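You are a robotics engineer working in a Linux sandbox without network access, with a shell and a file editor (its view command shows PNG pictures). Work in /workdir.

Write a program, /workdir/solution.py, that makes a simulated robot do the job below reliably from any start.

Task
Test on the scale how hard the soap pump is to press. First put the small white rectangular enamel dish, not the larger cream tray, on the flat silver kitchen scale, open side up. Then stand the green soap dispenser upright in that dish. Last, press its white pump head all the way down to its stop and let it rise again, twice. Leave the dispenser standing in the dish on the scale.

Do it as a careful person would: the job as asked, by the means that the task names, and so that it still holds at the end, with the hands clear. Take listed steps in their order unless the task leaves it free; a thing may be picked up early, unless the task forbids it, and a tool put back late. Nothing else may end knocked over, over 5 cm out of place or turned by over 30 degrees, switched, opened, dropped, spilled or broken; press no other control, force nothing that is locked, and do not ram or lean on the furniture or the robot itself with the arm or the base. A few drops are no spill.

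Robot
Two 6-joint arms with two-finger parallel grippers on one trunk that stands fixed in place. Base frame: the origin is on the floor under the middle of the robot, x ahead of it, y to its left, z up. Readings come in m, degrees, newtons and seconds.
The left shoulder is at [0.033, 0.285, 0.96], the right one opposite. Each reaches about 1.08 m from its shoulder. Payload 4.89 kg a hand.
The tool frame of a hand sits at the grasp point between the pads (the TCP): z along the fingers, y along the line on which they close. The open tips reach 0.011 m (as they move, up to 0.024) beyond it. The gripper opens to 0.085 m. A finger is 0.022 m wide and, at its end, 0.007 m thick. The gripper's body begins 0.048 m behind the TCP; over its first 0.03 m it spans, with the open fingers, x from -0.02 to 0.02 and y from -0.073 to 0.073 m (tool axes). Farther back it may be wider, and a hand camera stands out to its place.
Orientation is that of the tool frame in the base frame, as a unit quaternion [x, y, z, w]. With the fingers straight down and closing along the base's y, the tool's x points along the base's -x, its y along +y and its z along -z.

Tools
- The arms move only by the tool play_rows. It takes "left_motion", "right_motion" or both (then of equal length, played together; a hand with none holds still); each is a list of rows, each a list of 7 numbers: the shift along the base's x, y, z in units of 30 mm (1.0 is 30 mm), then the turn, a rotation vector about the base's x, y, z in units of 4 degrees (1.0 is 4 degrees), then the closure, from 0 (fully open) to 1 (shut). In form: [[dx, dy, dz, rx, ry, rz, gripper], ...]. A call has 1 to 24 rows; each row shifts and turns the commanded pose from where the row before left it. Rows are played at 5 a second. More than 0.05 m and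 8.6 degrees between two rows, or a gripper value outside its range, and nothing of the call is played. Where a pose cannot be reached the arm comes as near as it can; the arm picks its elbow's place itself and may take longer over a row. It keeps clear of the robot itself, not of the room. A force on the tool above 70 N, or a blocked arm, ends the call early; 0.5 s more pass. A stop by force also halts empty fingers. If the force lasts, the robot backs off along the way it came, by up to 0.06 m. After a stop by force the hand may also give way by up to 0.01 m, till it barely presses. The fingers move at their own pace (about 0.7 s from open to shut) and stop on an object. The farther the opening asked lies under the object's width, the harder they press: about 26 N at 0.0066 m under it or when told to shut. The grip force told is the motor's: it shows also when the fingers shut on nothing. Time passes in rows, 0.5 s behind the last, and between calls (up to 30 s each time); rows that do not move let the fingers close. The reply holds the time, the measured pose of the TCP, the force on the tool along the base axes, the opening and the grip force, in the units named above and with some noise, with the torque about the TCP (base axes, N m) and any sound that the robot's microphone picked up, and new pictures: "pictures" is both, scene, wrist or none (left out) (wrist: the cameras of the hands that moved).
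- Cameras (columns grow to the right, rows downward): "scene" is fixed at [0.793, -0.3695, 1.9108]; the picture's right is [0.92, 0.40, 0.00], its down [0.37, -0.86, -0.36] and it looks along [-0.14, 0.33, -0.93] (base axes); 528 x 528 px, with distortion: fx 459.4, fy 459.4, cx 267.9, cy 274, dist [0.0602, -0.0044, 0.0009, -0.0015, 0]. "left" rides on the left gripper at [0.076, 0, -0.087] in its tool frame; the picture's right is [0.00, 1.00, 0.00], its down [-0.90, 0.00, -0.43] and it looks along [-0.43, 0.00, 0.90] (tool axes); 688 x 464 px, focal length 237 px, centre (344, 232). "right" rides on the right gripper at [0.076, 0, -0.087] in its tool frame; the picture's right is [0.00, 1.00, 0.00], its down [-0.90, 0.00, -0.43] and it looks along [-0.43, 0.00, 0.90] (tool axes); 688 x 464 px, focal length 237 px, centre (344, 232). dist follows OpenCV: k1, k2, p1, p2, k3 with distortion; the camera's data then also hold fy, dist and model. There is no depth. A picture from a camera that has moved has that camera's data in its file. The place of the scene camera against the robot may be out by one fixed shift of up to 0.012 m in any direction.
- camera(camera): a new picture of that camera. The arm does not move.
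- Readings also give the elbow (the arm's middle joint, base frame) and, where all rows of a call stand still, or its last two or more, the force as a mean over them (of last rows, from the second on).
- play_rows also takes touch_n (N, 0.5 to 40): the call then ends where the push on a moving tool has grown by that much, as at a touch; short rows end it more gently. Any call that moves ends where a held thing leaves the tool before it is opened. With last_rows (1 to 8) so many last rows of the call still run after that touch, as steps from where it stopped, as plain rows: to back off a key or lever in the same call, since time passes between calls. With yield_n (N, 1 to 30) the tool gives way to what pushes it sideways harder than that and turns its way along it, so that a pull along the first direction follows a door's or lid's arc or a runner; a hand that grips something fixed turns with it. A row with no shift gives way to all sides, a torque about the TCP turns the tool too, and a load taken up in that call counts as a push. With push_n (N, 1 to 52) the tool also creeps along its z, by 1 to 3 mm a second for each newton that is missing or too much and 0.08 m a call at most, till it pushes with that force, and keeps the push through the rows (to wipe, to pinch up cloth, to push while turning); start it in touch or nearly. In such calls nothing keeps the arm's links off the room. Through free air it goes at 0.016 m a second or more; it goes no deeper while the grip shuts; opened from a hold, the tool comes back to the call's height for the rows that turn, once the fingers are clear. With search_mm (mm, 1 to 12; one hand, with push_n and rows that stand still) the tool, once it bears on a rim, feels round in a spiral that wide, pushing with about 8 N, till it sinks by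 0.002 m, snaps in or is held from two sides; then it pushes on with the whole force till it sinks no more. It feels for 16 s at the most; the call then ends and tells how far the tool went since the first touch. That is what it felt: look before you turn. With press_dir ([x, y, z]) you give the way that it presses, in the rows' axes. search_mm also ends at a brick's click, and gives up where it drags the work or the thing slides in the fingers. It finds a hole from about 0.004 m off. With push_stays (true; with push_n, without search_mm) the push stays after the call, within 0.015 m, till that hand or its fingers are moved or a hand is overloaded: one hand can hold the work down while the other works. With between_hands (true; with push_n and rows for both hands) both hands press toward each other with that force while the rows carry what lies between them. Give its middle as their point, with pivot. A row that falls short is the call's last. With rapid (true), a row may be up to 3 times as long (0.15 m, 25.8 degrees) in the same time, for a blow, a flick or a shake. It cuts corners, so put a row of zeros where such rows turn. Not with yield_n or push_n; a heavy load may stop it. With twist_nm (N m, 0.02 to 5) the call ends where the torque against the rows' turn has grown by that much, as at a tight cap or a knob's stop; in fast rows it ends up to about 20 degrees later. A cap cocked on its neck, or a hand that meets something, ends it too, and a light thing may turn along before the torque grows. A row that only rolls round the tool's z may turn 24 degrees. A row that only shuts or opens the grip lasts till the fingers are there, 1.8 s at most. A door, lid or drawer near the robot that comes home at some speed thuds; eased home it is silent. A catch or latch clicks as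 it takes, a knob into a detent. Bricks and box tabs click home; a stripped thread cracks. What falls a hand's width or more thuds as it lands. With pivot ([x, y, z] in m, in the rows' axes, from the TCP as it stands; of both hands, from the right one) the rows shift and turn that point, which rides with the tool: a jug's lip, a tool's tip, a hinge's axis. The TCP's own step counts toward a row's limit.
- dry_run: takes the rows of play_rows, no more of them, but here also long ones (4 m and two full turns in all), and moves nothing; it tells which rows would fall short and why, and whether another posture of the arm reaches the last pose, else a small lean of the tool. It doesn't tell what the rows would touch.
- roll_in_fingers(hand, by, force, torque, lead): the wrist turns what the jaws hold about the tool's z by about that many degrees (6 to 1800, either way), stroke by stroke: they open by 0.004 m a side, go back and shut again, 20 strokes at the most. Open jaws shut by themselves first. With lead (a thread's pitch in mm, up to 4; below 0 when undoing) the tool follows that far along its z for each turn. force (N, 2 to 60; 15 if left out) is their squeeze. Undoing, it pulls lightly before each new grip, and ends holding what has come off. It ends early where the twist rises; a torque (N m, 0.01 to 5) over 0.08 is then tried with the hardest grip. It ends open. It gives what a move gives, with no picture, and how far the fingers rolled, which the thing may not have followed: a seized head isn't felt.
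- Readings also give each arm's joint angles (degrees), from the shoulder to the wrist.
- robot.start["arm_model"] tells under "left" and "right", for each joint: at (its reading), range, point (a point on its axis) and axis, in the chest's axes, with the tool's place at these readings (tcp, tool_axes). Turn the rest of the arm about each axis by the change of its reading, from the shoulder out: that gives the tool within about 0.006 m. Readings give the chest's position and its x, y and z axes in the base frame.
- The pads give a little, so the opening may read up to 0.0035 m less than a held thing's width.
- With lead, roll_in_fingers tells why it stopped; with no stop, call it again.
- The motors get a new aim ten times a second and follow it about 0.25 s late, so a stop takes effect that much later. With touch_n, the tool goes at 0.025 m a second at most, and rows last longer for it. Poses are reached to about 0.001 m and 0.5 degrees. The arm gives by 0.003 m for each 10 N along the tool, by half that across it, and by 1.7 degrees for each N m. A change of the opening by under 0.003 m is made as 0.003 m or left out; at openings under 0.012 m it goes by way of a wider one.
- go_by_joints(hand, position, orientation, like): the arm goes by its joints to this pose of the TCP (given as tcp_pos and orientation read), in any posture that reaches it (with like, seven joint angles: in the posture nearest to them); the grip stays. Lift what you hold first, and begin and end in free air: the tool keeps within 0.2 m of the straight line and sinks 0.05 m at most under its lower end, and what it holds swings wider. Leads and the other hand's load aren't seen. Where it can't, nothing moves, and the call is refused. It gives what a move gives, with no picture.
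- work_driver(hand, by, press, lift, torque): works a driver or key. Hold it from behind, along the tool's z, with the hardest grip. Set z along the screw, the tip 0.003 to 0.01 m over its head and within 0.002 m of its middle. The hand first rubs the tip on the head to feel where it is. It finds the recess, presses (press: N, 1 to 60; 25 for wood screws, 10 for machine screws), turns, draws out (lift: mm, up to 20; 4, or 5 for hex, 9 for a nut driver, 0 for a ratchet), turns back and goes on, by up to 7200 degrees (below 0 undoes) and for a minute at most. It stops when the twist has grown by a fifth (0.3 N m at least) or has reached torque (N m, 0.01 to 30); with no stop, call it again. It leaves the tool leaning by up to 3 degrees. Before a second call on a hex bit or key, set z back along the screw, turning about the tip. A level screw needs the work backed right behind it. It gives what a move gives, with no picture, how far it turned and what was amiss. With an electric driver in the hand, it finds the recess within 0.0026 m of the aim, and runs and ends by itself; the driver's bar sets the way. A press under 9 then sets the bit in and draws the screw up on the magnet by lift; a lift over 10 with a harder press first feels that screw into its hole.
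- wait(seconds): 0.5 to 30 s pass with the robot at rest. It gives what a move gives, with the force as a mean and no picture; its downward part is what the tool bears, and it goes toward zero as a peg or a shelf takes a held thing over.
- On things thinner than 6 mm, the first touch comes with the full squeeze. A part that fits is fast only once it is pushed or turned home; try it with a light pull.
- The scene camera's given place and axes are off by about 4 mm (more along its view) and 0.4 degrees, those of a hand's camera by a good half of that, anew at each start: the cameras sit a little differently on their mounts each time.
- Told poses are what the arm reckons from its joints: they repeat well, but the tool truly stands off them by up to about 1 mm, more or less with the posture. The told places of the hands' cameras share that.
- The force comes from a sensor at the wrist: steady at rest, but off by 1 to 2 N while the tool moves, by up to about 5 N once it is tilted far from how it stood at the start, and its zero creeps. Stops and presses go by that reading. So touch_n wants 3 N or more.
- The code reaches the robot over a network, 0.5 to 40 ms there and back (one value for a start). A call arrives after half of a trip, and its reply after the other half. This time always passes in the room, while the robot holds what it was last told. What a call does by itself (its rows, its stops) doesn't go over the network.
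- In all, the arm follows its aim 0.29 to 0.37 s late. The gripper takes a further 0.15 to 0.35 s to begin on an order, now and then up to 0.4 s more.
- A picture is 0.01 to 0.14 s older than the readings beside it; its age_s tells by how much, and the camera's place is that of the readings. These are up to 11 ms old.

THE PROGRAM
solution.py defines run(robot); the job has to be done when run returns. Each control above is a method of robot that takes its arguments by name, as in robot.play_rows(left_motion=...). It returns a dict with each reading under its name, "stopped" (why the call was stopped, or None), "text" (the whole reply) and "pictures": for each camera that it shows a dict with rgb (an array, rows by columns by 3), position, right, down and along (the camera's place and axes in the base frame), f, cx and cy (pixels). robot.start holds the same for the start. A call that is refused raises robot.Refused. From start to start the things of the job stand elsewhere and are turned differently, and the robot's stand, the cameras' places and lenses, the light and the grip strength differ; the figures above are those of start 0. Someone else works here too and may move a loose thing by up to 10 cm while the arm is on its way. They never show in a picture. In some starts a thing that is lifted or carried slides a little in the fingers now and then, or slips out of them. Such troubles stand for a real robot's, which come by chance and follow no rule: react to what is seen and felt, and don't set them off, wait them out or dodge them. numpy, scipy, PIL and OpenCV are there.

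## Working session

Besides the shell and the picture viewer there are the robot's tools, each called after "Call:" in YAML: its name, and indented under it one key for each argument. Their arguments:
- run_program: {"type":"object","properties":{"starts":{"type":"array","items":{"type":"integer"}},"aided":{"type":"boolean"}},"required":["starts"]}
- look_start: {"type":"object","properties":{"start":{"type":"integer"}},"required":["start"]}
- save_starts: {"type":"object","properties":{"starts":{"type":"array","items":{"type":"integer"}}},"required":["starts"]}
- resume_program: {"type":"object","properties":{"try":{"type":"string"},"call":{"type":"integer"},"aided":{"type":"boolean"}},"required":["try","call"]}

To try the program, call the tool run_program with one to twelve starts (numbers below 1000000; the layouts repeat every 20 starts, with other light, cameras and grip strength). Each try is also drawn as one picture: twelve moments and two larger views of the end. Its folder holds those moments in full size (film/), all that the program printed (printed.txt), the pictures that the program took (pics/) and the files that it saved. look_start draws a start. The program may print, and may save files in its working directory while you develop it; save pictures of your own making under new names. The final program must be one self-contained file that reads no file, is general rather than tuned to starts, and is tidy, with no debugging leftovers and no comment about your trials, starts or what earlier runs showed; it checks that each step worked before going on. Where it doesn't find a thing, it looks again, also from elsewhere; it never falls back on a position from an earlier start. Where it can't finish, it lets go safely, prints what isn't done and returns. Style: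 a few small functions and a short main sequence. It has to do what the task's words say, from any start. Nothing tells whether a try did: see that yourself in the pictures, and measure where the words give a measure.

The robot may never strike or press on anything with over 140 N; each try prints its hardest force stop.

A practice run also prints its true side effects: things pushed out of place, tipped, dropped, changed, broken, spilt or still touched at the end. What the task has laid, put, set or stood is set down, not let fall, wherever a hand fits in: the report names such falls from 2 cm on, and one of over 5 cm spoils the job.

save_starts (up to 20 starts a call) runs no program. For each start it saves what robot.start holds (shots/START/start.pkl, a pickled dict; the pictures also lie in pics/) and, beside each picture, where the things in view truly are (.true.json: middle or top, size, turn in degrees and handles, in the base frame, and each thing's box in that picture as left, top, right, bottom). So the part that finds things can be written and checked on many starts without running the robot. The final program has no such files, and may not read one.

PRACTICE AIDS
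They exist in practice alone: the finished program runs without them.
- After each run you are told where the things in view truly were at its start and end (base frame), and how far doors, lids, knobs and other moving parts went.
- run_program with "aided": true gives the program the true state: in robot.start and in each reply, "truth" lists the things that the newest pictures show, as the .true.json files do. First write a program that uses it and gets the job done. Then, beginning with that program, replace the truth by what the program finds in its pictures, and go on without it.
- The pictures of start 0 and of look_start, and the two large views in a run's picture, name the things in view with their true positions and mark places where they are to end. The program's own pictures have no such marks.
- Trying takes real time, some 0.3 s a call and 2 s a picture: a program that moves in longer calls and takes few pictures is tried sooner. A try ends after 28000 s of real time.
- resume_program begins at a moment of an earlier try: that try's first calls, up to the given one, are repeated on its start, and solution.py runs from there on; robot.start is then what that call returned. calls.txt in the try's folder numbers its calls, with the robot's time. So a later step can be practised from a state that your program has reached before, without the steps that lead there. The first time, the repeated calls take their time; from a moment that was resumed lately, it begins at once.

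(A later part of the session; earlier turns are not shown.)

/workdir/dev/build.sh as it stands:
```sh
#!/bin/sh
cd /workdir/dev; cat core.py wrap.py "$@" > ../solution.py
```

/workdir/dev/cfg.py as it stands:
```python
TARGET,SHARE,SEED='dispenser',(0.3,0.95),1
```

Call:
run_program:
  starts: [19,21,16]
  aided: true

```text
start 19: the program ran to its end; ended at 239 s after 119 calls; force stops 0; side effects: none; picture: runs/015_start19/film.png
truly, at the start (base frame, m): white enamel dish middle [0.77, -0.343, 0.883], turned -91.0 degrees; kitchen scale pan top [0.698, 0.08, 0.868], turned -90.0 degrees; soap dispenser middle [0.615, 0.314, 0.918], turned -133.0 degrees; soap dispenser pump middle [0.622, 0.321, 1.008], slid to -0.0 (shut 0.0, open 0.013); glass tumbler middle [0.596, -0.268, 0.901], turned -90.0 degrees; glass tumbler middle [0.602, -0.354, 0.901], turned -90.0 degrees; kitchen scale tare button middle [0.594, 0.025, 0.869], slid to -0.0 (shut 0.0, open 0.002); tall white cup middle [0.736, -0.165, 0.909], turned -90.0 degrees; kitchen scale middle [0.68, 0.08, 0.859], turned -90.0 degrees; wire draining rack middle [0.723, -0.32, 0.853], turned -90.0 degrees
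truly, at the end (base frame, m): white enamel dish middle [0.7, 0.079, 0.891], turned -89.0 degrees; kitchen scale pan top [0.698, 0.08, 0.868], turned -90.0 degrees; soap dispenser middle [0.701, 0.079, 0.94], turned 177.0 degrees; soap dispenser pump middle [0.711, 0.079, 1.03], slid to -0.0 (shut 0.0, open 0.013); glass tumbler middle [0.602, -0.354, 0.901], turned -90.0 degrees; glass tumbler middle [0.596, -0.268, 0.901], turned -90.0 degrees
truly, parts that move: soap dispenser pump slides from 0 (shut) to 13 (open) mm: -0 at the start, -0 to 13 on the way, -0 at the end; kitchen scale tare button slides from 0 (shut) to 2 (open) mm: -0 at the start, -0 to -0 on the way, -0 at the end; top linen unit drawer slides from 0 (shut) to 495 (open) mm: 0 at the start, 0 to 0 on the way, 0 at the end; blue spray trigger turns from 0 (shut) to 20 (open) degrees: -0 at the start, -0 to -0 on the way, -0 at the end; tap spout turns from 0 (shut) to -55 (open) degrees: 0 at the start, 0 to 0 on the way, 0 at the end; tap lever turns from 0 (shut) to 50 (open) degrees: 0 at the start, 0 to 0 on the way, 0 at the end; water heat dial turns from 0 (shut) to 120 (open) degrees: 0 at the start, 0 to 0 on the way, 0 at the end; rinse water key slides from 0 (shut) to 3 (open) mm: -0 at the start, -0 to -0 on the way, -0 at the end
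Setback in standing the dispenser in the dish: injected slip.
Done. The pump reached its stop at no more than 20 N.

start 21: the program ran to its end; ended at 335 s after 157 calls; force stops 0; side effects: none; picture: runs/015_start21/film.png
truly, at the start (base frame, m): white enamel dish middle [0.77, -0.293, 0.883], turned -91.0 degrees; kitchen scale pan top [0.698, 0.13, 0.868], turned -90.0 degrees; soap dispenser middle [0.762, 0.279, 0.918], turned 136.0 degrees; soap dispenser pump middle [0.769, 0.272, 1.008], slid to -0.0 (shut 0.0, open 0.013); kitchen scale tare button middle [0.594, 0.075, 0.869], slid to -0.0 (shut 0.0, open 0.002); kitchen scale middle [0.68, 0.13, 0.859], turned -90.0 degrees; glass tumbler middle [0.596, -0.218, 0.901], turned -90.0 degrees
truly, at the end (base frame, m): white enamel dish middle [0.699, 0.129, 0.891], turned -90.0 degrees; kitchen scale pan top [0.698, 0.13, 0.868], turned -90.0 degrees; soap dispenser middle [0.694, 0.128, 0.94], turned 3.0 degrees; soap dispenser pump middle [0.684, 0.128, 1.03], slid to -0.0 (shut 0.0, open 0.013); glass tumbler middle [0.602, -0.304, 0.901], turned -90.0 degrees; glass tumbler middle [0.596, -0.218, 0.901], turned -90.0 degrees
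truly, parts that move: soap dispenser pump slides from 0 (shut) to 13 (open) mm: -0 at the start, -0 to 13 on the way, -0 at the end; kitchen scale tare button slides from 0 (shut) to 2 (open) mm: -0 at the start, -0 to -0 on the way, -0 at the end; top linen unit drawer slides from 0 (shut) to 495 (open) mm: 0 at the start, 0 to 0 on the way, 0 at the end; blue spray trigger turns from 0 (shut) to 20 (open) degrees: -0 at the start, -0 to -0 on the way, -0 at the end; tap spout turns from 0 (shut) to -55 (open) degrees: 0 at the start, 0 to 0 on the way, 0 at the end; tap lever turns from 0 (shut) to 50 (open) degrees: 0 at the start, 0 to 0 on the way, 0 at the end; water heat dial turns from 0 (shut) to 120 (open) degrees: 0 at the start, 0 to 0 on the way, 0 at the end; warm water key slides from 0 (shut) to 3 (open) mm: -0 at the start, -0 to -0 on the way, -0 at the end
Setback in standing the dispenser in the dish: injected slip.
Setback in standing the dispenser in the dish: the dispenser had fallen over and was stood up again.
Done. The pump reached its stop at no more than 20 N.

start 16: the program ran to its end; ended at 195 s after 97 calls; force stops 0; side effects: none; picture: runs/015_start16/film.png
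truly, at the start (base frame, m): white enamel dish middle [0.82, -0.293, 0.883], turned -91.0 degrees; kitchen scale pan top [0.748, 0.13, 0.868], turned -90.0 degrees; soap dispenser middle [0.738, 0.354, 0.918], turned -25.0 degrees; soap dispenser pump middle [0.729, 0.358, 1.008], slid to -0.0 (shut 0.0, open 0.013); glass tumbler middle [0.646, -0.218, 0.901], turned -90.0 degrees; glass tumbler middle [0.652, -0.304, 0.901], turned -90.0 degrees
truly, at the end (base frame, m): white enamel dish middle [0.749, 0.127, 0.891], turned -69.0 degrees; kitchen scale pan top [0.748, 0.13, 0.868], turned -90.0 degrees; soap dispenser middle [0.751, 0.124, 0.94], turned 21.0 degrees; soap dispenser pump middle [0.742, 0.12, 1.03], slid to -0.0 (shut 0.0, open 0.013); glass tumbler middle [0.652, -0.304, 0.901], turned -90.0 degrees; glass tumbler middle [0.646, -0.218, 0.901], turned -90.0 degrees
truly, parts that move: soap dispenser pump slides from 0 (shut) to 13 (open) mm: -0 at the start, -0 to 13 on the way, -0 at the end; kitchen scale tare button slides from 0 (shut) to 2 (open) mm: -0 at the start, -0 to -0 on the way, -0 at the end; top linen unit drawer slides from 0 (shut) to 495 (open) mm: 0 at the start, 0 to 0 on the way, 0 at the end; water heat dial turns from 0 (shut) to 120 (open) degrees: 0 at the start, 0 to 0 on the way, 0 at the end; blue spray trigger turns from 0 (shut) to 20 (open) degrees: -0 at the start, -0 to -0 on the way, -0 at the end; tap spout turns from 0 (shut) to -55 (open) degrees: 0 at the start, 0 to 0 on the way, 0 at the end; tap lever turns from 0 (shut) to 50 (open) degrees: 0 at the start, 0 to 0 on the way, 0 at the end; warm water key slides from 0 (shut) to 3 (open) mm: -0 at the start, -0 to -0 on the way, -0 at the end
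Done. The pump reached its stop at no more than 20 N.
```

```bash
cd /workdir; sed -n '/INJECT/,$p' runs/015_start21/log.txt | head -95 | grep -v "^ *[0-9]* dry" | cut -c1-125; echo; sed -n '/INJECT/,$p' runs/015_start16/log.txt | head -16 | cut -c1-125;  echo; sed -n '/INJECT/,$p' runs/015_start19/log.txt | head -10 | cut -c1-125
```

```text
INJECT drop at share 0.31
 54 112s l [729, 205, 1088] F [1.1, 0.1, 0.4] g 0.0597   ['thud']
 55 114s l [729, 205, 1088] F [1.3, 0.6, 0.6] g 0.0   
!!!! injected slip
 56 116s l [729, 205, 1088] F [1.1, 0.5, 0.5] g 0.0   
 57 119s l [400, 399, 1220] F [0.7, 0.6, -0.7] g 0.0851   
 58 123s r [650, 90, 1090] F [-0.1, -1.3, -1.0] g 0.0851   
 59 pic right B [0.755, 0.362, 0.874] -174.0 90 D [0.699, 0.129, 0.891] -90.0 0
 60 125s r [650, 170, 1090] F [0.0, -0.7, -1.0] g 0.0851   
 61 pic right B [0.755, 0.362, 0.874] -174.0 90 D [0.699, 0.129, 0.891] -90.0 0
      spot_outline scale [696, 130, 866] h0 t0 s0.73 ERR [-2, 0, -2] y0 ttNone
 62 131s r [401, -401, 1220] F [0.5, 0.6, -0.8] g 0.0851   
      spot_outline dish [695, 130, 914] h0 t1 s0.79 ERR [-4, 1, 0] y0 tt0
 63 pic scene B [0.755, 0.362, 0.874] -174.0 90 D [0.699, 0.129, 0.891] -90.0 0
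 64 135s l [696, 348, 1089] F [0.4, -0.1, 1.3] g 0.0851   
 65 pic left B [0.755, 0.362, 0.874] -174.0 90 D [0.699, 0.129, 0.891] -90.0 0
 66 137s l [697, 268, 1090] F [1.2, -0.2, 0.6] g 0.0851   
 67 pic left B [0.755, 0.362, 0.874] -174.0 90 D [0.699, 0.129, 0.891] -90.0 0
      spot_dispenser bottle [767, 294, 865] h6 t89 s0.89 ERR [4, 0, -7] y0 tt90
 69 142s l [748, 467, 1069] F [-0.1, 0.7, 0.9] g 0.0851   
 70 145s l [748, 466, 938] F [-0.3, 1.1, 1.0] g 0.0851   
 71 pic left B [0.755, 0.362, 0.874] -174.0 90 D [0.699, 0.129, 0.891] -90.0 0
      refit_dispenser bottle [762, 292, 869] h6 t88 s0.85 ERR [1, -2, -2] y-0 tt90
 72 147s l [748, 466, 939] F [-0.1, 1.4, 0.8] g 0.0601   
 73 151s l [749, 422, 874] F [0.9, 1.4, 0.8] g 0.0601 {'touch_n': 6}  
 74 154s l [749, 423, 876] F [0.5, 0.5, 5.5] g 0.0304   
 75 156s l [749, 422, 899] F [0.4, 0.7, -1.8] g 0.0304 {'touch_n': 15}  
 76 158s l [749, 420, 924] F [0.7, 0.6, -2.1] g 0.0304 {'touch_n': 15}  
 77 160s l [780, 409, 944] F [0.1, 0.4, -1.6] g 0.0304 {'touch_n': 15}  
 78 163s l [800, 391, 961] F [0.8, -0.1, -3.2] g 0.0304 {'touch_n': 15}  
 79 165s l [805, 366, 974] F [1.6, 0.2, -3.9] g 0.0304 {'touch_n': 15}  
 80 167s l [798, 344, 980] F [0.5, -0.4, -2.7] g 0.0304 {'touch_n': 15}  
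 81 169s l [778, 332, 984] F [1.3, 0.5, -1.5] g 0.0304 {'touch_n': 15}  
 82 171s l [752, 331, 980] F [1.4, 0.8, -1.0] g 0.0304 {'touch_n': 15}  
 83 174s l [754, 331, 1020] F [0.9, 0.3, -1.1] g 0.0304 {'touch_n': 15}  
 84 177s l [754, 331, 1097] F [1.0, 0.3, -1.5] g 0.0304   
 85 179s l [688, 350, 1095] F [1.1, 0.8, -1.7] g 0.0304   
 86 pic left B [0.692, 0.349, 1.035] 88.0 2 D [0.699, 0.129, 0.891] -90.0 0
      in-hand bottle [700, 350, 962] h87 t0 s0.87 ERR [8, 2, -5] y-1 tt2
 87 181s l [684, 349, 1096] F [0.6, 0.1, -1.0] g 0.0304   
 88 186s l [684, 348, 1056] F [1.5, 0.8, -1.0] g 0.0304 {'touch_n': 3}  
 89 192s l [684, 349, 1015] F [1.4, 0.3, -1.3] g 0.0304 {'touch_n': 3}  
 90 197s l [684, 348, 980] F [-0.3, 0.2, -0.9] g 0.0304 {'touch_n': 3} stopped in row 22 (left hand): the force on the tool c
 91 199s l [685, 348, 980] F [0.1, 0.8, 3.8] g 0.0304   
 92 202s l [685, 348, 980] F [-0.2, 0.4, 1.4] g 0.0597   
 93 204s l [636, 348, 1013] F [0.6, 0.6, 1.0] g 0.0597   
 94 206s l [636, 348, 1090] F [1.2, 0.4, 0.8] g 0.0597   
 95 209s l [399, 400, 1220] F [1.2, 0.0, 0.0] g 0.0851   
 96 213s r [651, 90, 1090] F [0.0, -0.2, -0.7] g 0.0851   
 97 pic right B [0.689, 0.35, 0.918] 88.0 0 D [0.699, 0.129, 0.891] -90.0 0
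 98 215s r [651, 170, 1089] F [0.2, -0.8, -0.6] g 0.0851   
 99 pic right B [0.689, 0.35, 0.918] 88.0 0 D [0.699, 0.129, 0.891] -90.0 0
      spot_outline scale [696, 130, 867] h0 t0 s0.74 ERR [-2, 0, -1] y0 ttNone
100 221s r [400, -400, 1220] F [0.4, 0.1, 0.0] g 0.0851   
      spot_outline dish [695, 130, 915] h0 t1 s0.79 ERR [-4, 1, 1] y0 tt0
101 pic scene B [0.689, 0.35, 0.918] 88.0 0 D [0.699, 0.129, 0.891] -90.0 0
102 225s l [638, 361, 1090] F [1.0, -0.2, 0.1] g 0.0851   
103 pic left B [0.689, 0.35, 0.918] 88.0 0 D [0.699, 0.129, 0.891] -90.0 0
104 226s l [637, 281, 1090] F [1.7, -0.1, 0.6] g 0.0851   
105 pic left B [0.689, 0.35, 0.918] 88.0 0 D [0.699, 0.129, 0.891] -90.0 0
      spot_dispenser bottle [687, 350, 850] h85 t0 s0.83 ERR [-2, 0, 0] y-3 tt0
107 231s l [687, 350, 1070] F [0.7, -0.5, 0.2] g 0.0851   
108 233s l [687, 350, 1049] F [0.7, 0.0, 0.0] g 0.0851   
109 pic left B [0.689, 0.35, 0.918] 88.0 0 D [0.699, 0.129, 0.891] -90.0 0
      refit_dispenser bottle [689, 352, 850] h86 t0 s0.79 ERR [0, 2, 0] y-2 tt0
110 235s l [687, 350, 1049] F [0.0, -0.6, 0.0] g 0.0591   
111 239s l [689, 351, 974] F [0.9, 0.0, -0.2] g 0.0591 {'touch_n': 6}  
112 241s l [689, 351, 974] F [0.5, 0.0, -0.2] g 0.0304   
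113 244s l [690, 352, 1014] F [1.5, -0.2, -3.2] g 0.0304 {'touch_n': 15}  
114 248s l [689, 319, 1014] F [0.6, -0.6, -2.8] g 0.0304   
115 251s l [689, 319, 1089] F [1.2, 0.0, -2.9] g 0.0304   
116 255s l [695, 129, 1088] F [0.7, -0.1, -2.3] g 0.0304   
117 pic left B [0.694, 0.128, 1.032] 3.0 0 D [0.699, 0.129, 0.891] -90.0 0
      spot_outline dish [699, 130, 910] h-0 t0 s0.66 ERR [0, 1, -4] y-0 tt0
118 pic left B [0.694, 0.128, 1.032] 3.0 0 D [0.699, 0.129, 0.891] -90.0 0
      in-hand bottle [696, 130, 955] h5 t1 s0.89 ERR [2, 2, -9] y2 tt0
119 258s l [694, 129, 1088] F [-0.2, 0.0, -2.8] g 0.0304   
120 263s l [693, 129, 1048] F [0.4, -0.2, -2.5] g 0.0304 {'touch_n': 3}  
121 268s l [693, 130, 1009] F [0.6, -0.2, -3.0] g 0.0304 {'touch_n': 3}  
122 271s l [693, 129, 996] F [1.1, 0.4, -2.4] g 0.0304 {'touch_n': 3} stopped in row 9 (left hand): the force on the tool cha
123 273s l [693, 129, 996] F [1.5, 0.1, 0.3] g 0.0304   
124 275s l [693, 129, 995] F [1.6, -0.1, 0.7] g 0.0597   
125 277s l [693, 129, 1054] F [0.6, 0.0, 0.2] g 0.0597   
126 279s l [692, 129, 1090] F [1.2, -0.5, -0.9] g 0.0597   
127 281s l [650, 90, 1090] F [0.9, 0.4, 0.6] g 0.0851   
128 pic left B [0.693, 0.128, 0.94] 3.0 0 D [0.699, 0.129, 0.891] -90.0 0
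129 283s l [651, 170, 1090] F [0.9, -0.1, 0.5] g 0.0851   
130 pic left B [0.693, 0.128, 0.94] 3.0 0 D [0.699, 0.129, 0.891] -90.0 0
      spot_outline dish [700, 130, 910] h-0 t1 s0.71 ERR [1, 1, -4] y-0 tt0
      spot_dispenser bottle [692, 129, 871] h1 t0 s0.85 ERR [-1, 1, 0] y-2 tt0
131 286s l [692, 129, 1080] F [0.4, 0.2, 0.6] g 0.0851   
132 pic left B [0.693, 0.128, 0.94] 3.0 0 D [0.699, 0.129, 0.891] -90.0 0
      refit_dispenser bottle [695, 128, 871] h2 t0 s0.76 ERR [2, 0, 0] y-1 tt0

INJECT drop at share 0.67
 56 116s l [746, 163, 1088] F [-0.1, 1.4, -0.2] g 0.0598   
 57 118s l [746, 163, 1088] F [-0.4, 1.2, 0.1] g 0.0241   
 58 121s l [747, 126, 1089] F [0.0, 0.5, 0.0] g 0.0241   
 59 pic left B [0.748, 0.154, 0.986] 20.0 16 D [0.749, 0.127, 0.891] -69.0 0
      spot_outline dish [746, 127, 914] h20 t0 s0.60 ERR [-3, 0, 0] y-1 tt0
 60 pic left B [0.748, 0.154, 0.986] 20.0 16 D [0.749, 0.127, 0.891] -69.0 0
      in-hand bottle [739, 175, 916] h16 t17 s0.85 ERR [-2, 3, -5] y-4 tt16
 61 123s l [736, 127, 1089] F [0.2, -0.5, -0.2] g 0.0241   
 62 129s l [736, 127, 1048] F [0.3, -0.4, 1.4] g 0.0241 {'touch_n': 3}  
 63 131s l [736, 127, 1044] F [1.5, -0.7, 3.5] g 0.0241 {'touch_n': 3} stopped in row 8 (left hand): the force on the tool ch
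 64 134s l [736, 127, 1042] F [0.5, -0.7, 0.6] g 0.0592   
 65 136s l [729, 143, 1100] F [0.7, -0.6, 0.2] g 0.0592   
 66 139s l [702, 169, 1090] F [0.0, -0.3, 0.3] g 0.0851   
 67 pic left B [0.751, 0.124, 0.94] 21.0 0 D [0.749, 0.127, 0.891] -69.0 0
 68 141s l [702, 88, 1090] F [-0.5, 0.8, 0.6] g 0.0851   

INJECT drop at share 0.34
 55 114s l [669, 172, 1088] F [0.2, -0.3, 0.2] g 0.0597   ['thud']
 56 117s l [669, 172, 1088] F [0.3, 0.1, 0.3] g 0.0   
!!!! injected slip
 57 118s l [669, 172, 1088] F [0.1, -0.1, 0.2] g 0.0   
 58 121s l [400, 400, 1220] F [0.6, -0.7, -0.2] g 0.0853   
 59 125s r [657, 42, 1090] F [-0.8, -0.7, -0.7] g 0.0853   
 60 pic right B [0.659, 0.2, 0.918] -179.0 0 D [0.7, 0.079, 0.891] -89.0 0
 61 127s r [657, 122, 1089] F [-0.6, -0.4, -0.6] g 0.0853   
 62 pic right B [0.659, 0.2, 0.918] -179.0 0 D [0.7, 0.079, 0.891] -89.0 0
```

View /workdir/runs/015_start21/film.png

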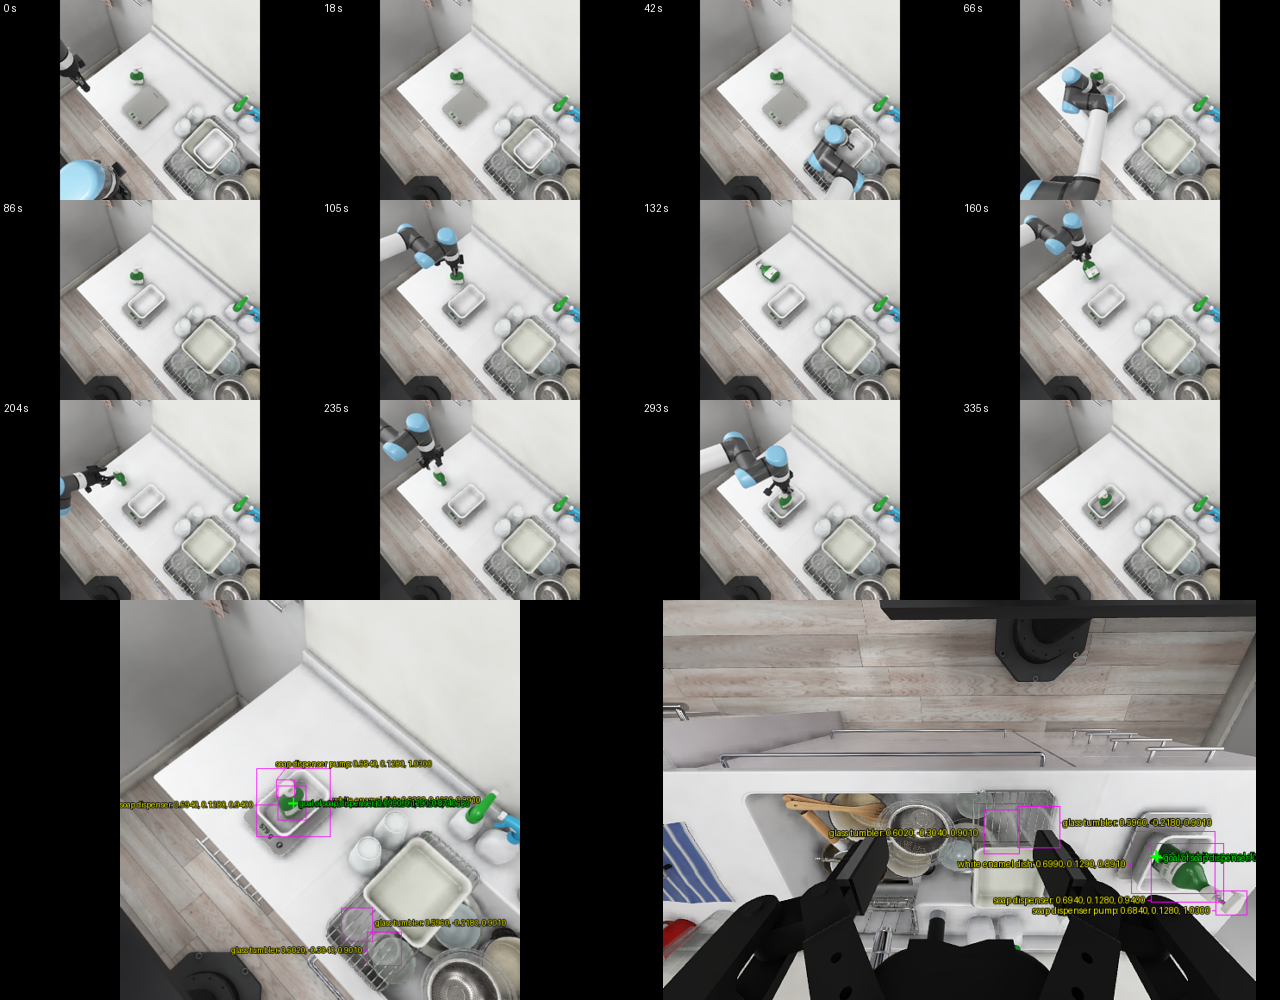

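```bash
cd /workdir/dev; cp core.py core_v4.py; echo "TARGET,SHARE,SEED='dispenser',(0.2,0.75),2" > cfg.py; ./build.sh cfg.py inject.py
```

```text
(no output)
```

Call:
run_program:
  starts: [28,29,30,31,32,33,34,35]
  aided: true

```text
start 28: the program ran to its end; ended at 339 s after 159 calls; force stops 0; side effects: hand soap was dropped, not set down; soap dispenser was let fall 7 cm into its place; picture: runs/016_start28/film.png
truly, at the start (base frame, m): white enamel dish middle [0.72, -0.393, 0.883], turned -91.0 degrees; kitchen scale pan top [0.648, 0.03, 0.868], turned -90.0 degrees; soap dispenser middle [0.842, 0.21, 0.918], turned -122.0 degrees; soap dispenser pump middle [0.847, 0.218, 1.008], slid to -0.0 (shut 0.0, open 0.013); glass tumbler middle [0.546, -0.318, 0.901], turned -90.0 degrees; tall white cup middle [0.686, -0.215, 0.909], turned -90.0 degrees; glass tumbler middle [0.553, -0.404, 0.901], turned -90.0 degrees; tall white cup middle [0.786, -0.215, 0.909], turned -90.0 degrees; kitchen scale tare button middle [0.544, -0.025, 0.869], slid to -0.0 (shut 0.0, open 0.002); wire draining rack middle [0.673, -0.37, 0.853], turned -90.0 degrees; cream enamel tray middle [0.717, -0.368, 0.877], turned -89.0 degrees
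truly, at the end (base frame, m): white enamel dish middle [0.649, 0.018, 0.891], turned -92.0 degrees; kitchen scale pan top [0.648, 0.03, 0.868], turned -90.0 degrees; soap dispenser middle [0.65, 0.019, 0.94], turned 180.0 degrees; soap dispenser pump middle [0.66, 0.019, 1.03], slid to -0.0 (shut 0.0, open 0.013); glass tumbler middle [0.553, -0.404, 0.901], turned -90.0 degrees; glass tumbler middle [0.546, -0.318, 0.901], turned -90.0 degrees
truly, parts that move: soap dispenser pump slides from 0 (shut) to 13 (open) mm: -0 at the start, -0 to 13 on the way, -0 at the end; kitchen scale tare button slides from 0 (shut) to 2 (open) mm: -0 at the start, -0 to -0 on the way, -0 at the end; top linen unit drawer slides from 0 (shut) to 495 (open) mm: 0 at the start, 0 to 0 on the way, 0 at the end; water heat dial turns from 0 (shut) to 120 (open) degrees: 0 at the start, 0 to 0 on the way, 0 at the end; blue spray trigger turns from 0 (shut) to 20 (open) degrees: -0 at the start, -0 to -0 on the way, -0 at the end; tap spout turns from 0 (shut) to -55 (open) degrees: 0 at the start, 0 to 0 on the way, 0 at the end; tap lever turns from 0 (shut) to 50 (open) degrees: 0 at the start, 0 to 0 on the way, 0 at the end; rinse water key slides from 0 (shut) to 3 (open) mm: -0 at the start, -0 to -0 on the way, -0 at the end
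Setback in standing the dispenser in the dish: injected slip.
Setback in standing the dispenser in the dish: the dispenser had fallen over and was stood up again.
Done. The pump reached its stop at no more than 20 N.

start 29: the program ran to its end; ended at 189 s after 96 calls; force stops 0; side effects: none; picture: runs/016_start29/film.png
truly, at the start (base frame, m): white enamel dish middle [0.77, -0.343, 0.883], turned -91.0 degrees; kitchen scale pan top [0.698, 0.08, 0.868], turned -90.0 degrees; soap dispenser middle [0.77, 0.28, 0.918], turned -158.0 degrees; soap dispenser pump middle [0.779, 0.283, 1.008], slid to -0.0 (shut 0.0, open 0.013); glass tumbler middle [0.596, -0.268, 0.901], turned -90.0 degrees; glass tumbler middle [0.602, -0.354, 0.901], turned -90.0 degrees; tall white cup middle [0.736, -0.165, 0.909], turned -90.0 degrees; kitchen scale tare button middle [0.594, 0.025, 0.869], slid to -0.0 (shut 0.0, open 0.002); wire draining rack middle [0.723, -0.32, 0.853], turned -90.0 degrees; kitchen scale middle [0.68, 0.08, 0.859], turned -90.0 degrees; cream enamel tray middle [0.767, -0.318, 0.877], turned -89.0 degrees; tall white cup middle [0.836, -0.165, 0.909], turned -90.0 degrees
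truly, at the end (base frame, m): white enamel dish middle [0.699, 0.078, 0.891], turned -90.0 degrees; kitchen scale pan top [0.698, 0.08, 0.868], turned -90.0 degrees; soap dispenser middle [0.696, 0.076, 0.94], turned -178.0 degrees; soap dispenser pump middle [0.706, 0.077, 1.03], slid to -0.0 (shut 0.0, open 0.013); glass tumbler middle [0.602, -0.354, 0.901], turned -90.0 degrees; glass tumbler middle [0.596, -0.268, 0.901], turned -90.0 degrees
truly, parts that move: soap dispenser pump slides from 0 (shut) to 13 (open) mm: -0 at the start, -0 to 13 on the way, -0 at the end; kitchen scale tare button slides from 0 (shut) to 2 (open) mm: -0 at the start, -0 to -0 on the way, -0 at the end; top linen unit drawer slides from 0 (shut) to 495 (open) mm: 0 at the start, 0 to 0 on the way, 0 at the end; blue spray trigger turns from 0 (shut) to 20 (open) degrees: -0 at the start, -0 to -0 on the way, -0 at the end; rinse water key slides from 0 (shut) to 3 (open) mm: -0 at the start, -0 to -0 on the way, -0 at the end; green spray trigger turns from 0 (shut) to 20 (open) degrees: -0 at the start, -0 to -0 on the way, -0 at the end; tap spout turns from 0 (shut) to -55 (open) degrees: 0 at the start, 0 to 0 on the way, 0 at the end; tap lever turns from 0 (shut) to 50 (open) degrees: 0 at the start, 0 to 0 on the way, 0 at the end
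Done. The pump reached its stop at no more than 16 N.

start 30: the program ran to its end; ended at 519 s after 237 calls; force stops 0; side effects: none; picture: runs/016_start30/film.png
truly, at the start (base frame, m): white enamel dish middle [0.77, -0.293, 0.883], turned -91.0 degrees; kitchen scale pan top [0.698, 0.13, 0.868], turned -90.0 degrees; soap dispenser middle [0.857, 0.246, 0.918], turned 36.0 degrees; soap dispenser pump middle [0.849, 0.24, 1.008], slid to -0.0 (shut 0.0, open 0.013); glass tumbler middle [0.596, -0.218, 0.901], turned -90.0 degrees; glass tumbler middle [0.602, -0.304, 0.901], turned -90.0 degrees; tall white cup middle [0.736, -0.115, 0.909], turned -90.0 degrees
truly, at the end (base frame, m): white enamel dish middle [0.699, 0.124, 0.891], turned -90.0 degrees; kitchen scale pan top [0.698, 0.13, 0.868], turned -90.0 degrees; soap dispenser middle [0.698, 0.121, 0.94], turned 7.0 degrees; soap dispenser pump middle [0.688, 0.119, 1.03], slid to -0.0 (shut 0.0, open 0.013); glass tumbler middle [0.602, -0.304, 0.901], turned -90.0 degrees; glass tumbler middle [0.596, -0.218, 0.901], turned -90.0 degrees
truly, parts that move: soap dispenser pump slides from 0 (shut) to 13 (open) mm: -0 at the start, -0 to 13 on the way, -0 at the end; kitchen scale tare button slides from 0 (shut) to 2 (open) mm: -0 at the start, -0 to -0 on the way, -0 at the end; top linen unit drawer slides from 0 (shut) to 495 (open) mm: 0 at the start, 0 to 0 on the way, 0 at the end; tap spout turns from 0 (shut) to -55 (open) degrees: 0 at the start, 0 to 0 on the way, 0 at the end; water heat dial turns from 0 (shut) to 120 (open) degrees: 0 at the start, 0 to 0 on the way, 0 at the end; blue spray trigger turns from 0 (shut) to 20 (open) degrees: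 -0 at the start, -0 to -0 on the way, -0 at the end; tap lever turns from 0 (shut) to 50 (open) degrees: 0 at the start, 0 to 0 on the way, 0 at the end; warm water key slides from 0 (shut) to 3 (open) mm: -0 at the start, -0 to -0 on the way, -0 at the end
Setback in standing the dispenser in the dish: injected slip.
Setback in standing the dispenser in the dish: the fingers did not get the dispenser.
Setback in standing the dispenser in the dish: the fingers did not get the dispenser.
Setback in standing the dispenser in the dish: the fingers did not get the dispenser.
Setback in standing the dispenser in the dish: the fingers did not get the dispenser.
Setback in standing the dispenser in the dish: the dispenser had fallen over and was stood up again.
Done. The pump reached its stop at no more than 16 N.

start 31: the program ran to its end; ended at 335 s after 158 calls; force stops 0; side effects: none; picture: runs/016_start31/film.png
truly, at the start (base frame, m): white enamel dish middle [0.82, -0.393, 0.883], turned -91.0 degrees; kitchen scale pan top [0.748, 0.03, 0.868], turned -90.0 degrees; soap dispenser middle [0.715, 0.342, 0.918], turned 57.0 degrees; soap dispenser pump middle [0.71, 0.334, 1.008], slid to -0.0 (shut 0.0, open 0.013); glass tumbler middle [0.646, -0.318, 0.901], turned -90.0 degrees; kitchen scale tare button middle [0.644, -0.025, 0.869], slid to -0.0 (shut 0.0, open 0.002); kitchen scale middle [0.73, 0.03, 0.859], turned -90.0 degrees
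truly, at the end (base frame, m): white enamel dish middle [0.751, 0.023, 0.891], turned -88.0 degrees; kitchen scale pan top [0.748, 0.03, 0.868], turned -90.0 degrees; soap dispenser middle [0.75, 0.023, 0.94], turned 2.0 degrees; soap dispenser pump middle [0.741, 0.023, 1.03], slid to -0.0 (shut 0.0, open 0.013); glass tumbler middle [0.652, -0.404, 0.901], turned -90.0 degrees; glass tumbler middle [0.646, -0.318, 0.901], turned -90.0 degrees
truly, parts that move: soap dispenser pump slides from 0 (shut) to 13 (open) mm: -0 at the start, -0 to 13 on the way, -0 at the end; kitchen scale tare button slides from 0 (shut) to 2 (open) mm: -0 at the start, -0 to -0 on the way, -0 at the end; top linen unit drawer slides from 0 (shut) to 495 (open) mm: 0 at the start, 0 to 0 on the way, 0 at the end; tap spout turns from 0 (shut) to -55 (open) degrees: 0 at the start, 0 to 0 on the way, 0 at the end; blue spray trigger turns from 0 (shut) to 20 (open) degrees: -0 at the start, -0 to -0 on the way, -0 at the end; green spray trigger turns from 0 (shut) to 20 (open) degrees: -0 at the start, -0 to -0 on the way, -0 at the end; tap lever turns from 0 (shut) to 50 (open) degrees: 0 at the start, 0 to 0 on the way, 0 at the end; water heat dial turns from 0 (shut) to 120 (open) degrees: 0 at the start, 0 to 0 on the way, 0 at the end
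Setback in standing the dispenser in the dish: injected slip.
Setback in standing the dispenser in the dish: the dispenser had fallen over and was stood up again.
Done. The pump reached its stop at no more than 16 N.

start 32: the program ran to its end; ended at 240 s after 119 calls; force stops 0; side effects: none; picture: runs/016_start32/film.png
truly, at the start (base frame, m): white enamel dish middle [0.77, -0.343, 0.883], turned -91.0 degrees; kitchen scale pan top [0.698, 0.08, 0.868], turned -90.0 degrees; soap dispenser middle [0.767, 0.403, 0.918], turned -71.0 degrees; soap dispenser pump middle [0.764, 0.412, 1.008], slid to -0.0 (shut 0.0, open 0.013); glass tumbler middle [0.596, -0.268, 0.901], turned -90.0 degrees; glass tumbler middle [0.602, -0.354, 0.901], turned -90.0 degrees; tall white cup middle [0.736, -0.165, 0.909], turned -90.0 degrees; wire draining rack middle [0.723, -0.32, 0.853], turned -90.0 degrees; kitchen scale tare button middle [0.594, 0.025, 0.869], slid to -0.0 (shut 0.0, open 0.002); cream enamel tray middle [0.767, -0.318, 0.877], turned -89.0 degrees; tall white cup middle [0.836, -0.165, 0.909], turned -90.0 degrees
truly, at the end (base frame, m): white enamel dish middle [0.701, 0.074, 0.891], turned -90.0 degrees; kitchen scale pan top [0.698, 0.08, 0.868], turned -90.0 degrees; soap dispenser middle [0.704, 0.072, 0.94], turned -1.0 degrees; soap dispenser pump middle [0.694, 0.073, 1.03], slid to -0.0 (shut 0.0, open 0.013); glass tumbler middle [0.602, -0.354, 0.901], turned -90.0 degrees; glass tumbler middle [0.596, -0.268, 0.901], turned -90.0 degrees
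truly, parts that move: soap dispenser pump slides from 0 (shut) to 13 (open) mm: -0 at the start, -0 to 13 on the way, -0 at the end; kitchen scale tare button slides from 0 (shut) to 2 (open) mm: -0 at the start, -0 to -0 on the way, -0 at the end; top linen unit drawer slides from 0 (shut) to 495 (open) mm: 0 at the start, 0 to 0 on the way, 0 at the end; blue spray trigger turns from 0 (shut) to 20 (open) degrees: -0 at the start, -0 to -0 on the way, -0 at the end; green spray trigger turns from 0 (shut) to 20 (open) degrees: -0 at the start, -0 to -0 on the way, -0 at the end; tap spout turns from 0 (shut) to -55 (open) degrees: 0 at the start, 0 to 0 on the way, 0 at the end; tap lever turns from 0 (shut) to 50 (open) degrees: 0 at the start, 0 to 0 on the way, 0 at the end; water heat dial turns from 0 (shut) to 120 (open) degrees: 0 at the start, 0 to 0 on the way, 0 at the end
Setback in standing the dispenser in the dish: injected slip.
Done. The pump reached its stop at no more than 16 N.

start 33: the program ran to its end; ended at 334 s after 158 calls; force stops 0; side effects: none; picture: runs/016_start33/film.png
truly, at the start (base frame, m): white enamel dish middle [0.72, -0.343, 0.883], turned -91.0 degrees; kitchen scale pan top [0.648, 0.08, 0.868], turned -90.0 degrees; soap dispenser middle [0.496, 0.352, 0.918], turned 129.0 degrees; soap dispenser pump middle [0.502, 0.344, 1.008], slid to -0.0 (shut 0.0, open 0.013); glass tumbler middle [0.546, -0.268, 0.901], turned -90.0 degrees; glass tumbler middle [0.552, -0.354, 0.901], turned -90.0 degrees; tall white cup middle [0.686, -0.165, 0.909], turned -90.0 degrees; kitchen scale middle [0.63, 0.08, 0.859], turned -90.0 degrees; kitchen scale tare button middle [0.544, 0.025, 0.869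], slid to -0.0 (shut 0.0, open 0.002); wire draining rack middle [0.673, -0.32, 0.853], turned -90.0 degrees; cream enamel tray middle [0.717, -0.318, 0.877], turned -89.0 degrees; tall white cup middle [0.786, -0.165, 0.909], turned -90.0 degrees
truly, at the end (base frame, m): white enamel dish middle [0.652, 0.078, 0.891], turned -90.0 degrees; kitchen scale pan top [0.648, 0.08, 0.868], turned -90.0 degrees; soap dispenser middle [0.651, 0.076, 0.94], turned 2.0 degrees; soap dispenser pump middle [0.641, 0.076, 1.03], slid to -0.0 (shut 0.0, open 0.013); glass tumbler middle [0.552, -0.354, 0.901], turned -90.0 degrees; glass tumbler middle [0.546, -0.268, 0.901], turned -90.0 degrees; tap spout middle [0.81, -0.576, 1.194], turned to 0.0 degrees (shut 0.0, open -55.0)
truly, parts that move: soap dispenser pump slides from 0 (shut) to 13 (open) mm: -0 at the start, -0 to 13 on the way, -0 at the end; kitchen scale tare button slides from 0 (shut) to 2 (open) mm: -0 at the start, -0 to -0 on the way, -0 at the end; tap spout turns from 0 (shut) to -55 (open) degrees: 0 at the start, 0 to 0 on the way, 0 at the end; top linen unit drawer slides from 0 (shut) to 495 (open) mm: 0 at the start, 0 to 0 on the way, 0 at the end; blue spray trigger turns from 0 (shut) to 20 (open) degrees: -0 at the start, -0 to -0 on the way, -0 at the end; tap lever turns from 0 (shut) to 50 (open) degrees: 0 at the start, 0 to 0 on the way, 0 at the end; water heat dial turns from 0 (shut) to 120 (open) degrees: 0 at the start, 0 to 0 on the way, 0 at the end; rinse water key slides from 0 (shut) to 3 (open) mm: -0 at the start, -0 to -0 on the way, -0 at the end
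Setback in standing the dispenser in the dish: injected slip.
Setback in standing the dispenser in the dish: the dispenser had fallen over and was stood up again.
Done. The pump reached its stop at no more than 20 N.

start 34: the program ran to its end; ended at 286 s after 143 calls; force stops 0; side effects: none; picture: runs/016_start34/film.png
truly, at the start (base frame, m): white enamel dish middle [0.77, -0.393, 0.883], turned -91.0 degrees; kitchen scale pan top [0.698, 0.03, 0.868], turned -90.0 degrees; soap dispenser middle [0.538, 0.291, 0.918], turned -39.0 degrees; soap dispenser pump middle [0.53, 0.297, 1.008], slid to -0.0 (shut 0.0, open 0.013); glass tumbler middle [0.596, -0.318, 0.901], turned -90.0 degrees; glass tumbler middle [0.602, -0.404, 0.901], turned -90.0 degrees; tall white cup middle [0.736, -0.215, 0.909], turned -90.0 degrees; kitchen scale tare button middle [0.594, -0.025, 0.869], slid to -0.0 (shut 0.0, open 0.002); tall white cup middle [0.836, -0.215, 0.909], turned -90.0 degrees; wire draining rack middle [0.723, -0.37, 0.853], turned -90.0 degrees; cream enamel tray middle [0.767, -0.368, 0.877], turned -89.0 degrees
truly, at the end (base frame, m): white enamel dish middle [0.699, 0.026, 0.891], turned -89.0 degrees; kitchen scale pan top [0.698, 0.03, 0.868], turned -90.0 degrees; soap dispenser middle [0.7, 0.026, 0.94], turned -1.0 degrees; soap dispenser pump middle [0.69, 0.027, 1.03], slid to -0.0 (shut 0.0, open 0.013); glass tumbler middle [0.602, -0.404, 0.901], turned -90.0 degrees; glass tumbler middle [0.596, -0.318, 0.901], turned -90.0 degrees
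truly, parts that move: soap dispenser pump slides from 0 (shut) to 13 (open) mm: -0 at the start, -0 to 13 on the way, -0 at the end; kitchen scale tare button slides from 0 (shut) to 2 (open) mm: -0 at the start, -0 to -0 on the way, -0 at the end; top linen unit drawer slides from 0 (shut) to 495 (open) mm: 0 at the start, 0 to 0 on the way, 0 at the end; tap spout turns from 0 (shut) to -55 (open) degrees: 0 at the start, 0 to 0 on the way, 0 at the end; blue spray trigger turns from 0 (shut) to 20 (open) degrees: -0 at the start, -0 to -0 on the way, -0 at the end; tap lever turns from 0 (shut) to 50 (open) degrees: 0 at the start, 0 to 0 on the way, 0 at the end; water heat dial turns from 0 (shut) to 120 (open) degrees: 0 at the start, 0 to 0 on the way, 0 at the end; rinse water key slides from 0 (shut) to 3 (open) mm: -0 at the start, -0 to -0 on the way, -0 at the end
Setback in standing the dispenser in the dish: the dispenser slid in the fingers.
Setback in standing the dispenser in the dish: injected slip.
Done. The pump reached its stop at no more than 16 N.

start 35: the program ran to its end; ended at 345 s after 159 calls; force stops 0; side effects: none; picture: runs/016_start35/film.png
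truly, at the start (base frame, m): white enamel dish middle [0.72, -0.343, 0.883], turned -91.0 degrees; kitchen scale pan top [0.648, 0.08, 0.868], turned -90.0 degrees; soap dispenser middle [0.487, 0.359, 0.918], turned 54.0 degrees; soap dispenser pump middle [0.481, 0.351, 1.008], slid to -0.0 (shut 0.0, open 0.013); glass tumbler middle [0.546, -0.268, 0.901], turned -90.0 degrees; glass tumbler middle [0.553, -0.354, 0.901], turned -90.0 degrees; tall white cup middle [0.686, -0.165, 0.909], turned -90.0 degrees; kitchen scale tare button middle [0.544, 0.025, 0.869], slid to -0.0 (shut 0.0, open 0.002)
truly, at the end (base frame, m): white enamel dish middle [0.648, 0.075, 0.891], turned -90.0 degrees; kitchen scale pan top [0.648, 0.08, 0.868], turned -90.0 degrees; soap dispenser middle [0.648, 0.076, 0.94], turned -174.0 degrees; soap dispenser pump middle [0.658, 0.077, 1.03], slid to -0.0 (shut 0.0, open 0.013); glass tumbler middle [0.553, -0.354, 0.901], turned -90.0 degrees; glass tumbler middle [0.546, -0.268, 0.901], turned -90.0 degrees; tap spout middle [0.81, -0.576, 1.194], turned to 0.0 degrees (shut 0.0, open -55.0)
truly, parts that move: soap dispenser pump slides from 0 (shut) to 13 (open) mm: -0 at the start, -0 to 13 on the way, -0 at the end; kitchen scale tare button slides from 0 (shut) to 2 (open) mm: -0 at the start, -0 to -0 on the way, -0 at the end; tap spout turns from 0 (shut) to -55 (open) degrees: 0 at the start, 0 to 0 on the way, 0 at the end; top linen unit drawer slides from 0 (shut) to 495 (open) mm: 0 at the start, 0 to 0 on the way, 0 at the end; water heat dial turns from 0 (shut) to 120 (open) degrees: 0 at the start, 0 to 0 on the way, 0 at the end; blue spray trigger turns from 0 (shut) to 20 (open) degrees: -0 at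 the start, -0 to -0 on the way, -0 at the end; tap lever turns from 0 (shut) to 50 (open) degrees: 0 at the start, 0 to 0 on the way, 0 at the end; rinse water key slides from 0 (shut) to 3 (open) mm: -0 at the start, -0 to -0 on the way, -0 at the end
Setback in standing the dispenser in the dish: injected slip.
Setback in standing the dispenser in the dish: the dispenser had fallen over and was stood up again.
Done. The pump reached its stop at no more than 20 N.
```

```bash
cd /workdir; sed -n '/INJECT/,$p' runs/016_start30/log.txt | grep -E -A7 "spot_dispenser" | grep -v " r \[" | head -60 | cut -c1-150; echo;  sed -n '/INJECT/,$p' runs/016_start28/log.txt | grep -E -A18 "spot_dispenser" | head -20 | cut -c1-130
```

```text
      spot_dispenser bottle [760, 137, 892] h-65 t79 s0.91 ERR [4, 2, -3] y1 tt79
 68 dry every row is in reach
 69 146s l [618, 68, 1070] F [0.7, -0.2, -0.2] g 0.0853   
 70 149s l [617, 68, 1070] F [1.0, 0.3, -0.5] g 0.0853   
 71 151s l [617, 69, 992] F [1.4, 0.2, 0.0] g 0.0853   
 72 pic left B [0.696, 0.106, 0.908] -66.0 79 D [0.698, 0.119, 0.891] -90.0 0
      refit_dispenser bottle [758, 136, 893] h-67 t79 s0.86 ERR [1, 2, -2] y-1 tt79
 73 153s l [617, 69, 992] F [1.5, 0.2, 0.3] g 0.0592   
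--
      spot_dispenser bottle [761, 137, 892] h-65 t79 s0.91 ERR [4, 1, -3] y1 tt79
 88 dry every row is in reach
 89 190s l [617, 70, 1069] F [1.1, 0.3, 0.5] g 0.0853   
 90 194s l [617, 69, 1071] F [1.1, 0.5, -1.0] g 0.0853   
 91 196s l [616, 69, 992] F [1.4, 0.6, -0.6] g 0.0853   
 92 pic left B [0.696, 0.107, 0.908] -66.0 79 D [0.698, 0.119, 0.891] -90.0 0
      refit_dispenser bottle [758, 137, 893] h-67 t79 s0.86 ERR [1, 1, -2] y-1 tt79
 93 198s l [616, 69, 992] F [1.2, 0.4, -0.7] g 0.0592   
--
      spot_dispenser bottle [761, 138, 892] h-65 t79 s0.91 ERR [5, 2, -3] y1 tt79
108 dry every row is in reach
109 236s l [618, 70, 1070] F [0.8, 0.1, -0.1] g 0.0853   
110 240s l [618, 70, 1070] F [0.9, -0.1, -0.6] g 0.0853   
111 242s l [618, 70, 992] F [1.0, 0.1, -0.1] g 0.0853   
112 pic left B [0.696, 0.107, 0.908] -66.0 79 D [0.698, 0.12, 0.891] -90.0 0
      refit_dispenser bottle [759, 137, 892] h-67 t79 s0.87 ERR [1, 2, -3] y-1 tt79
113 244s l [618, 70, 992] F [1.2, 0.2, -0.5] g 0.0592   
--
      spot_dispenser bottle [761, 138, 892] h-66 t79 s0.91 ERR [4, 2, -3] y0 tt79
128 dry every row is in reach
129 281s l [617, 72, 1070] F [1.3, -0.2, 0.0] g 0.0853   
130 285s l [617, 72, 1070] F [1.0, -0.8, -1.0] g 0.0853   
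131 287s l [617, 72, 992] F [1.0, 0.0, -0.9] g 0.0853   
132 pic left B [0.696, 0.108, 0.908] -66.0 79 D [0.698, 0.121, 0.891] -90.0 0
      refit_dispenser bottle [759, 137, 893] h-67 t79 s0.86 ERR [2, 2, -2] y-1 tt79
133 289s l [617, 72, 992] F [1.1, -0.1, -0.9] g 0.0592   
--
      spot_dispenser bottle [761, 139, 893] h-66 t79 s0.91 ERR [4, 1, -2] y1 tt79
148 dry every row is in reach
149 326s l [617, 72, 1070] F [0.9, 0.1, -0.4] g 0.0853   
150 330s l [617, 72, 1070] F [1.1, 0.4, -0.7] g 0.0853   
151 332s l [617, 72, 993] F [1.0, -0.4, -0.8] g 0.0853   
152 pic left B [0.696, 0.109, 0.908] -67.0 79 D [0.698, 0.121, 0.891] -91.0 0
      refit_dispenser bottle [759, 138, 891] h-67 t77 s0.86 ERR [2, 2, -2] y0 tt79
153 334s l [617, 72, 993] F [1.1, 0.1, -0.8] g 0.0592   
--
      spot_dispenser bottle [695, 348, 850] h77 t0 s0.87 ERR [-1, 0, 0] y-8 tt0
187 dry every row is in reach
188 420s l [695, 348, 1069] F [0.3, -0.2, -1.2] g 0.0853   
189 422s l [694, 348, 1049] F [1.2, -0.1, -0.7] g 0.0853   
190 pic left B [0.696, 0.348, 0.918] 85.0 0 D [0.699, 0.124, 0.891] -90.0 0
      refit_dispenser bottle [697, 351, 850] h83 t0 s0.81 ERR [1, 3, 0] y-2 tt0
191 424s l [695, 348, 1049] F [0.7, -0.4, -0.4] g 0.0592   
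192 428s l [696, 351, 974] F [0.4, -0.2, -0.3] g 0.0592 {'touch_n': 6}  
--
      spot_dispenser bottle [698, 122, 871] h4 t0 s0.93 ERR [0, 1, 0] y-3 tt0
212 474s l [698, 122, 1080] F [0.5, 0.0, -0.6] g 0.0853   
213 pic left B [0.698, 0.121, 0.94] 7.0 0 D [0.699, 0.124, 0.891] -90.0 0
      refit_dispenser bottle [700, 121, 871] h6 t0 s0.81 ERR [2, 0, 0] y-1 tt0
214 476s l [698, 122, 1080] F [0.4, -0.3, -0.6] g 0.0   
215 478s l [701, 121, 1066] F [0.4, -0.4, -0.8] g 0.0   

      spot_dispenser bottle [682, 38, 889] h2 t56 s0.92 ERR [5, -3, -3] y1 tt53
 70 dry every row is in reach
 71 152s l [688, -70, 1069] F [-0.3, -0.2, 0.5] g 0.0848   
 72 153s l [689, -70, 1044] F [-0.4, -0.3, 0.5] g 0.0848   
 73 pic left B [0.68, -0.016, 0.93] -179.0 53 D [0.65, 0.022, 0.891] -92.0 0
      refit_dispenser bottle [675, 38, 887] h1 t56 s0.90 ERR [-4, -2, -5] y-0 tt53
 74 156s l [689, -70, 1044] F [0.0, -0.3, 0.4] g 0.0601   
 75 160s l [676, -68, 968] F [0.3, -0.7, 0.4] g 0.0601 {'touch_n': 6}  
 76 162s l [676, -68, 968] F [0.0, -0.8, 0.6] g 0.0312   
 77 164s l [676, -62, 979] F [-0.6, 0.3, -0.7] g 0.0312 {'touch_n': 15}  
 78 165s l [675, -56, 989] F [-0.7, -0.1, -0.7] g 0.0312 {'touch_n': 15}  
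 79 167s l [692, -43, 998] F [-1.1, -0.8, 0.1] g 0.0312 {'touch_n': 15}  
 80 169s l [701, -30, 1004] F [-1.7, -0.9, 0.3] g 0.0312 {'touch_n': 15}  
 81 171s l [702, -14, 1009] F [-1.6, -1.9, 1.0] g 0.0312 {'touch_n': 15}  
 82 173s l [694, -4, 1012] F [0.0, -1.0, 3.4] g 0.0312 {'touch_n': 15}  
 83 175s l [681, 2, 1013] F [0.7, -1.0, 8.8] g 0.0312 {'touch_n': 15}  
 84 177s l [665, -1, 1014] F [0.2, 1.8, 18.8] g 0.0312 {'touch_n': 15}  
 85 179s l [666, -3, 1040] F [-1.0, -4.2, -1.9] g 0.0312 {'touch_n': 15}  
 86 182s l [666, -3, 1096] F [-1.3, -4.2, -1.9] g 0.0312   
--
```

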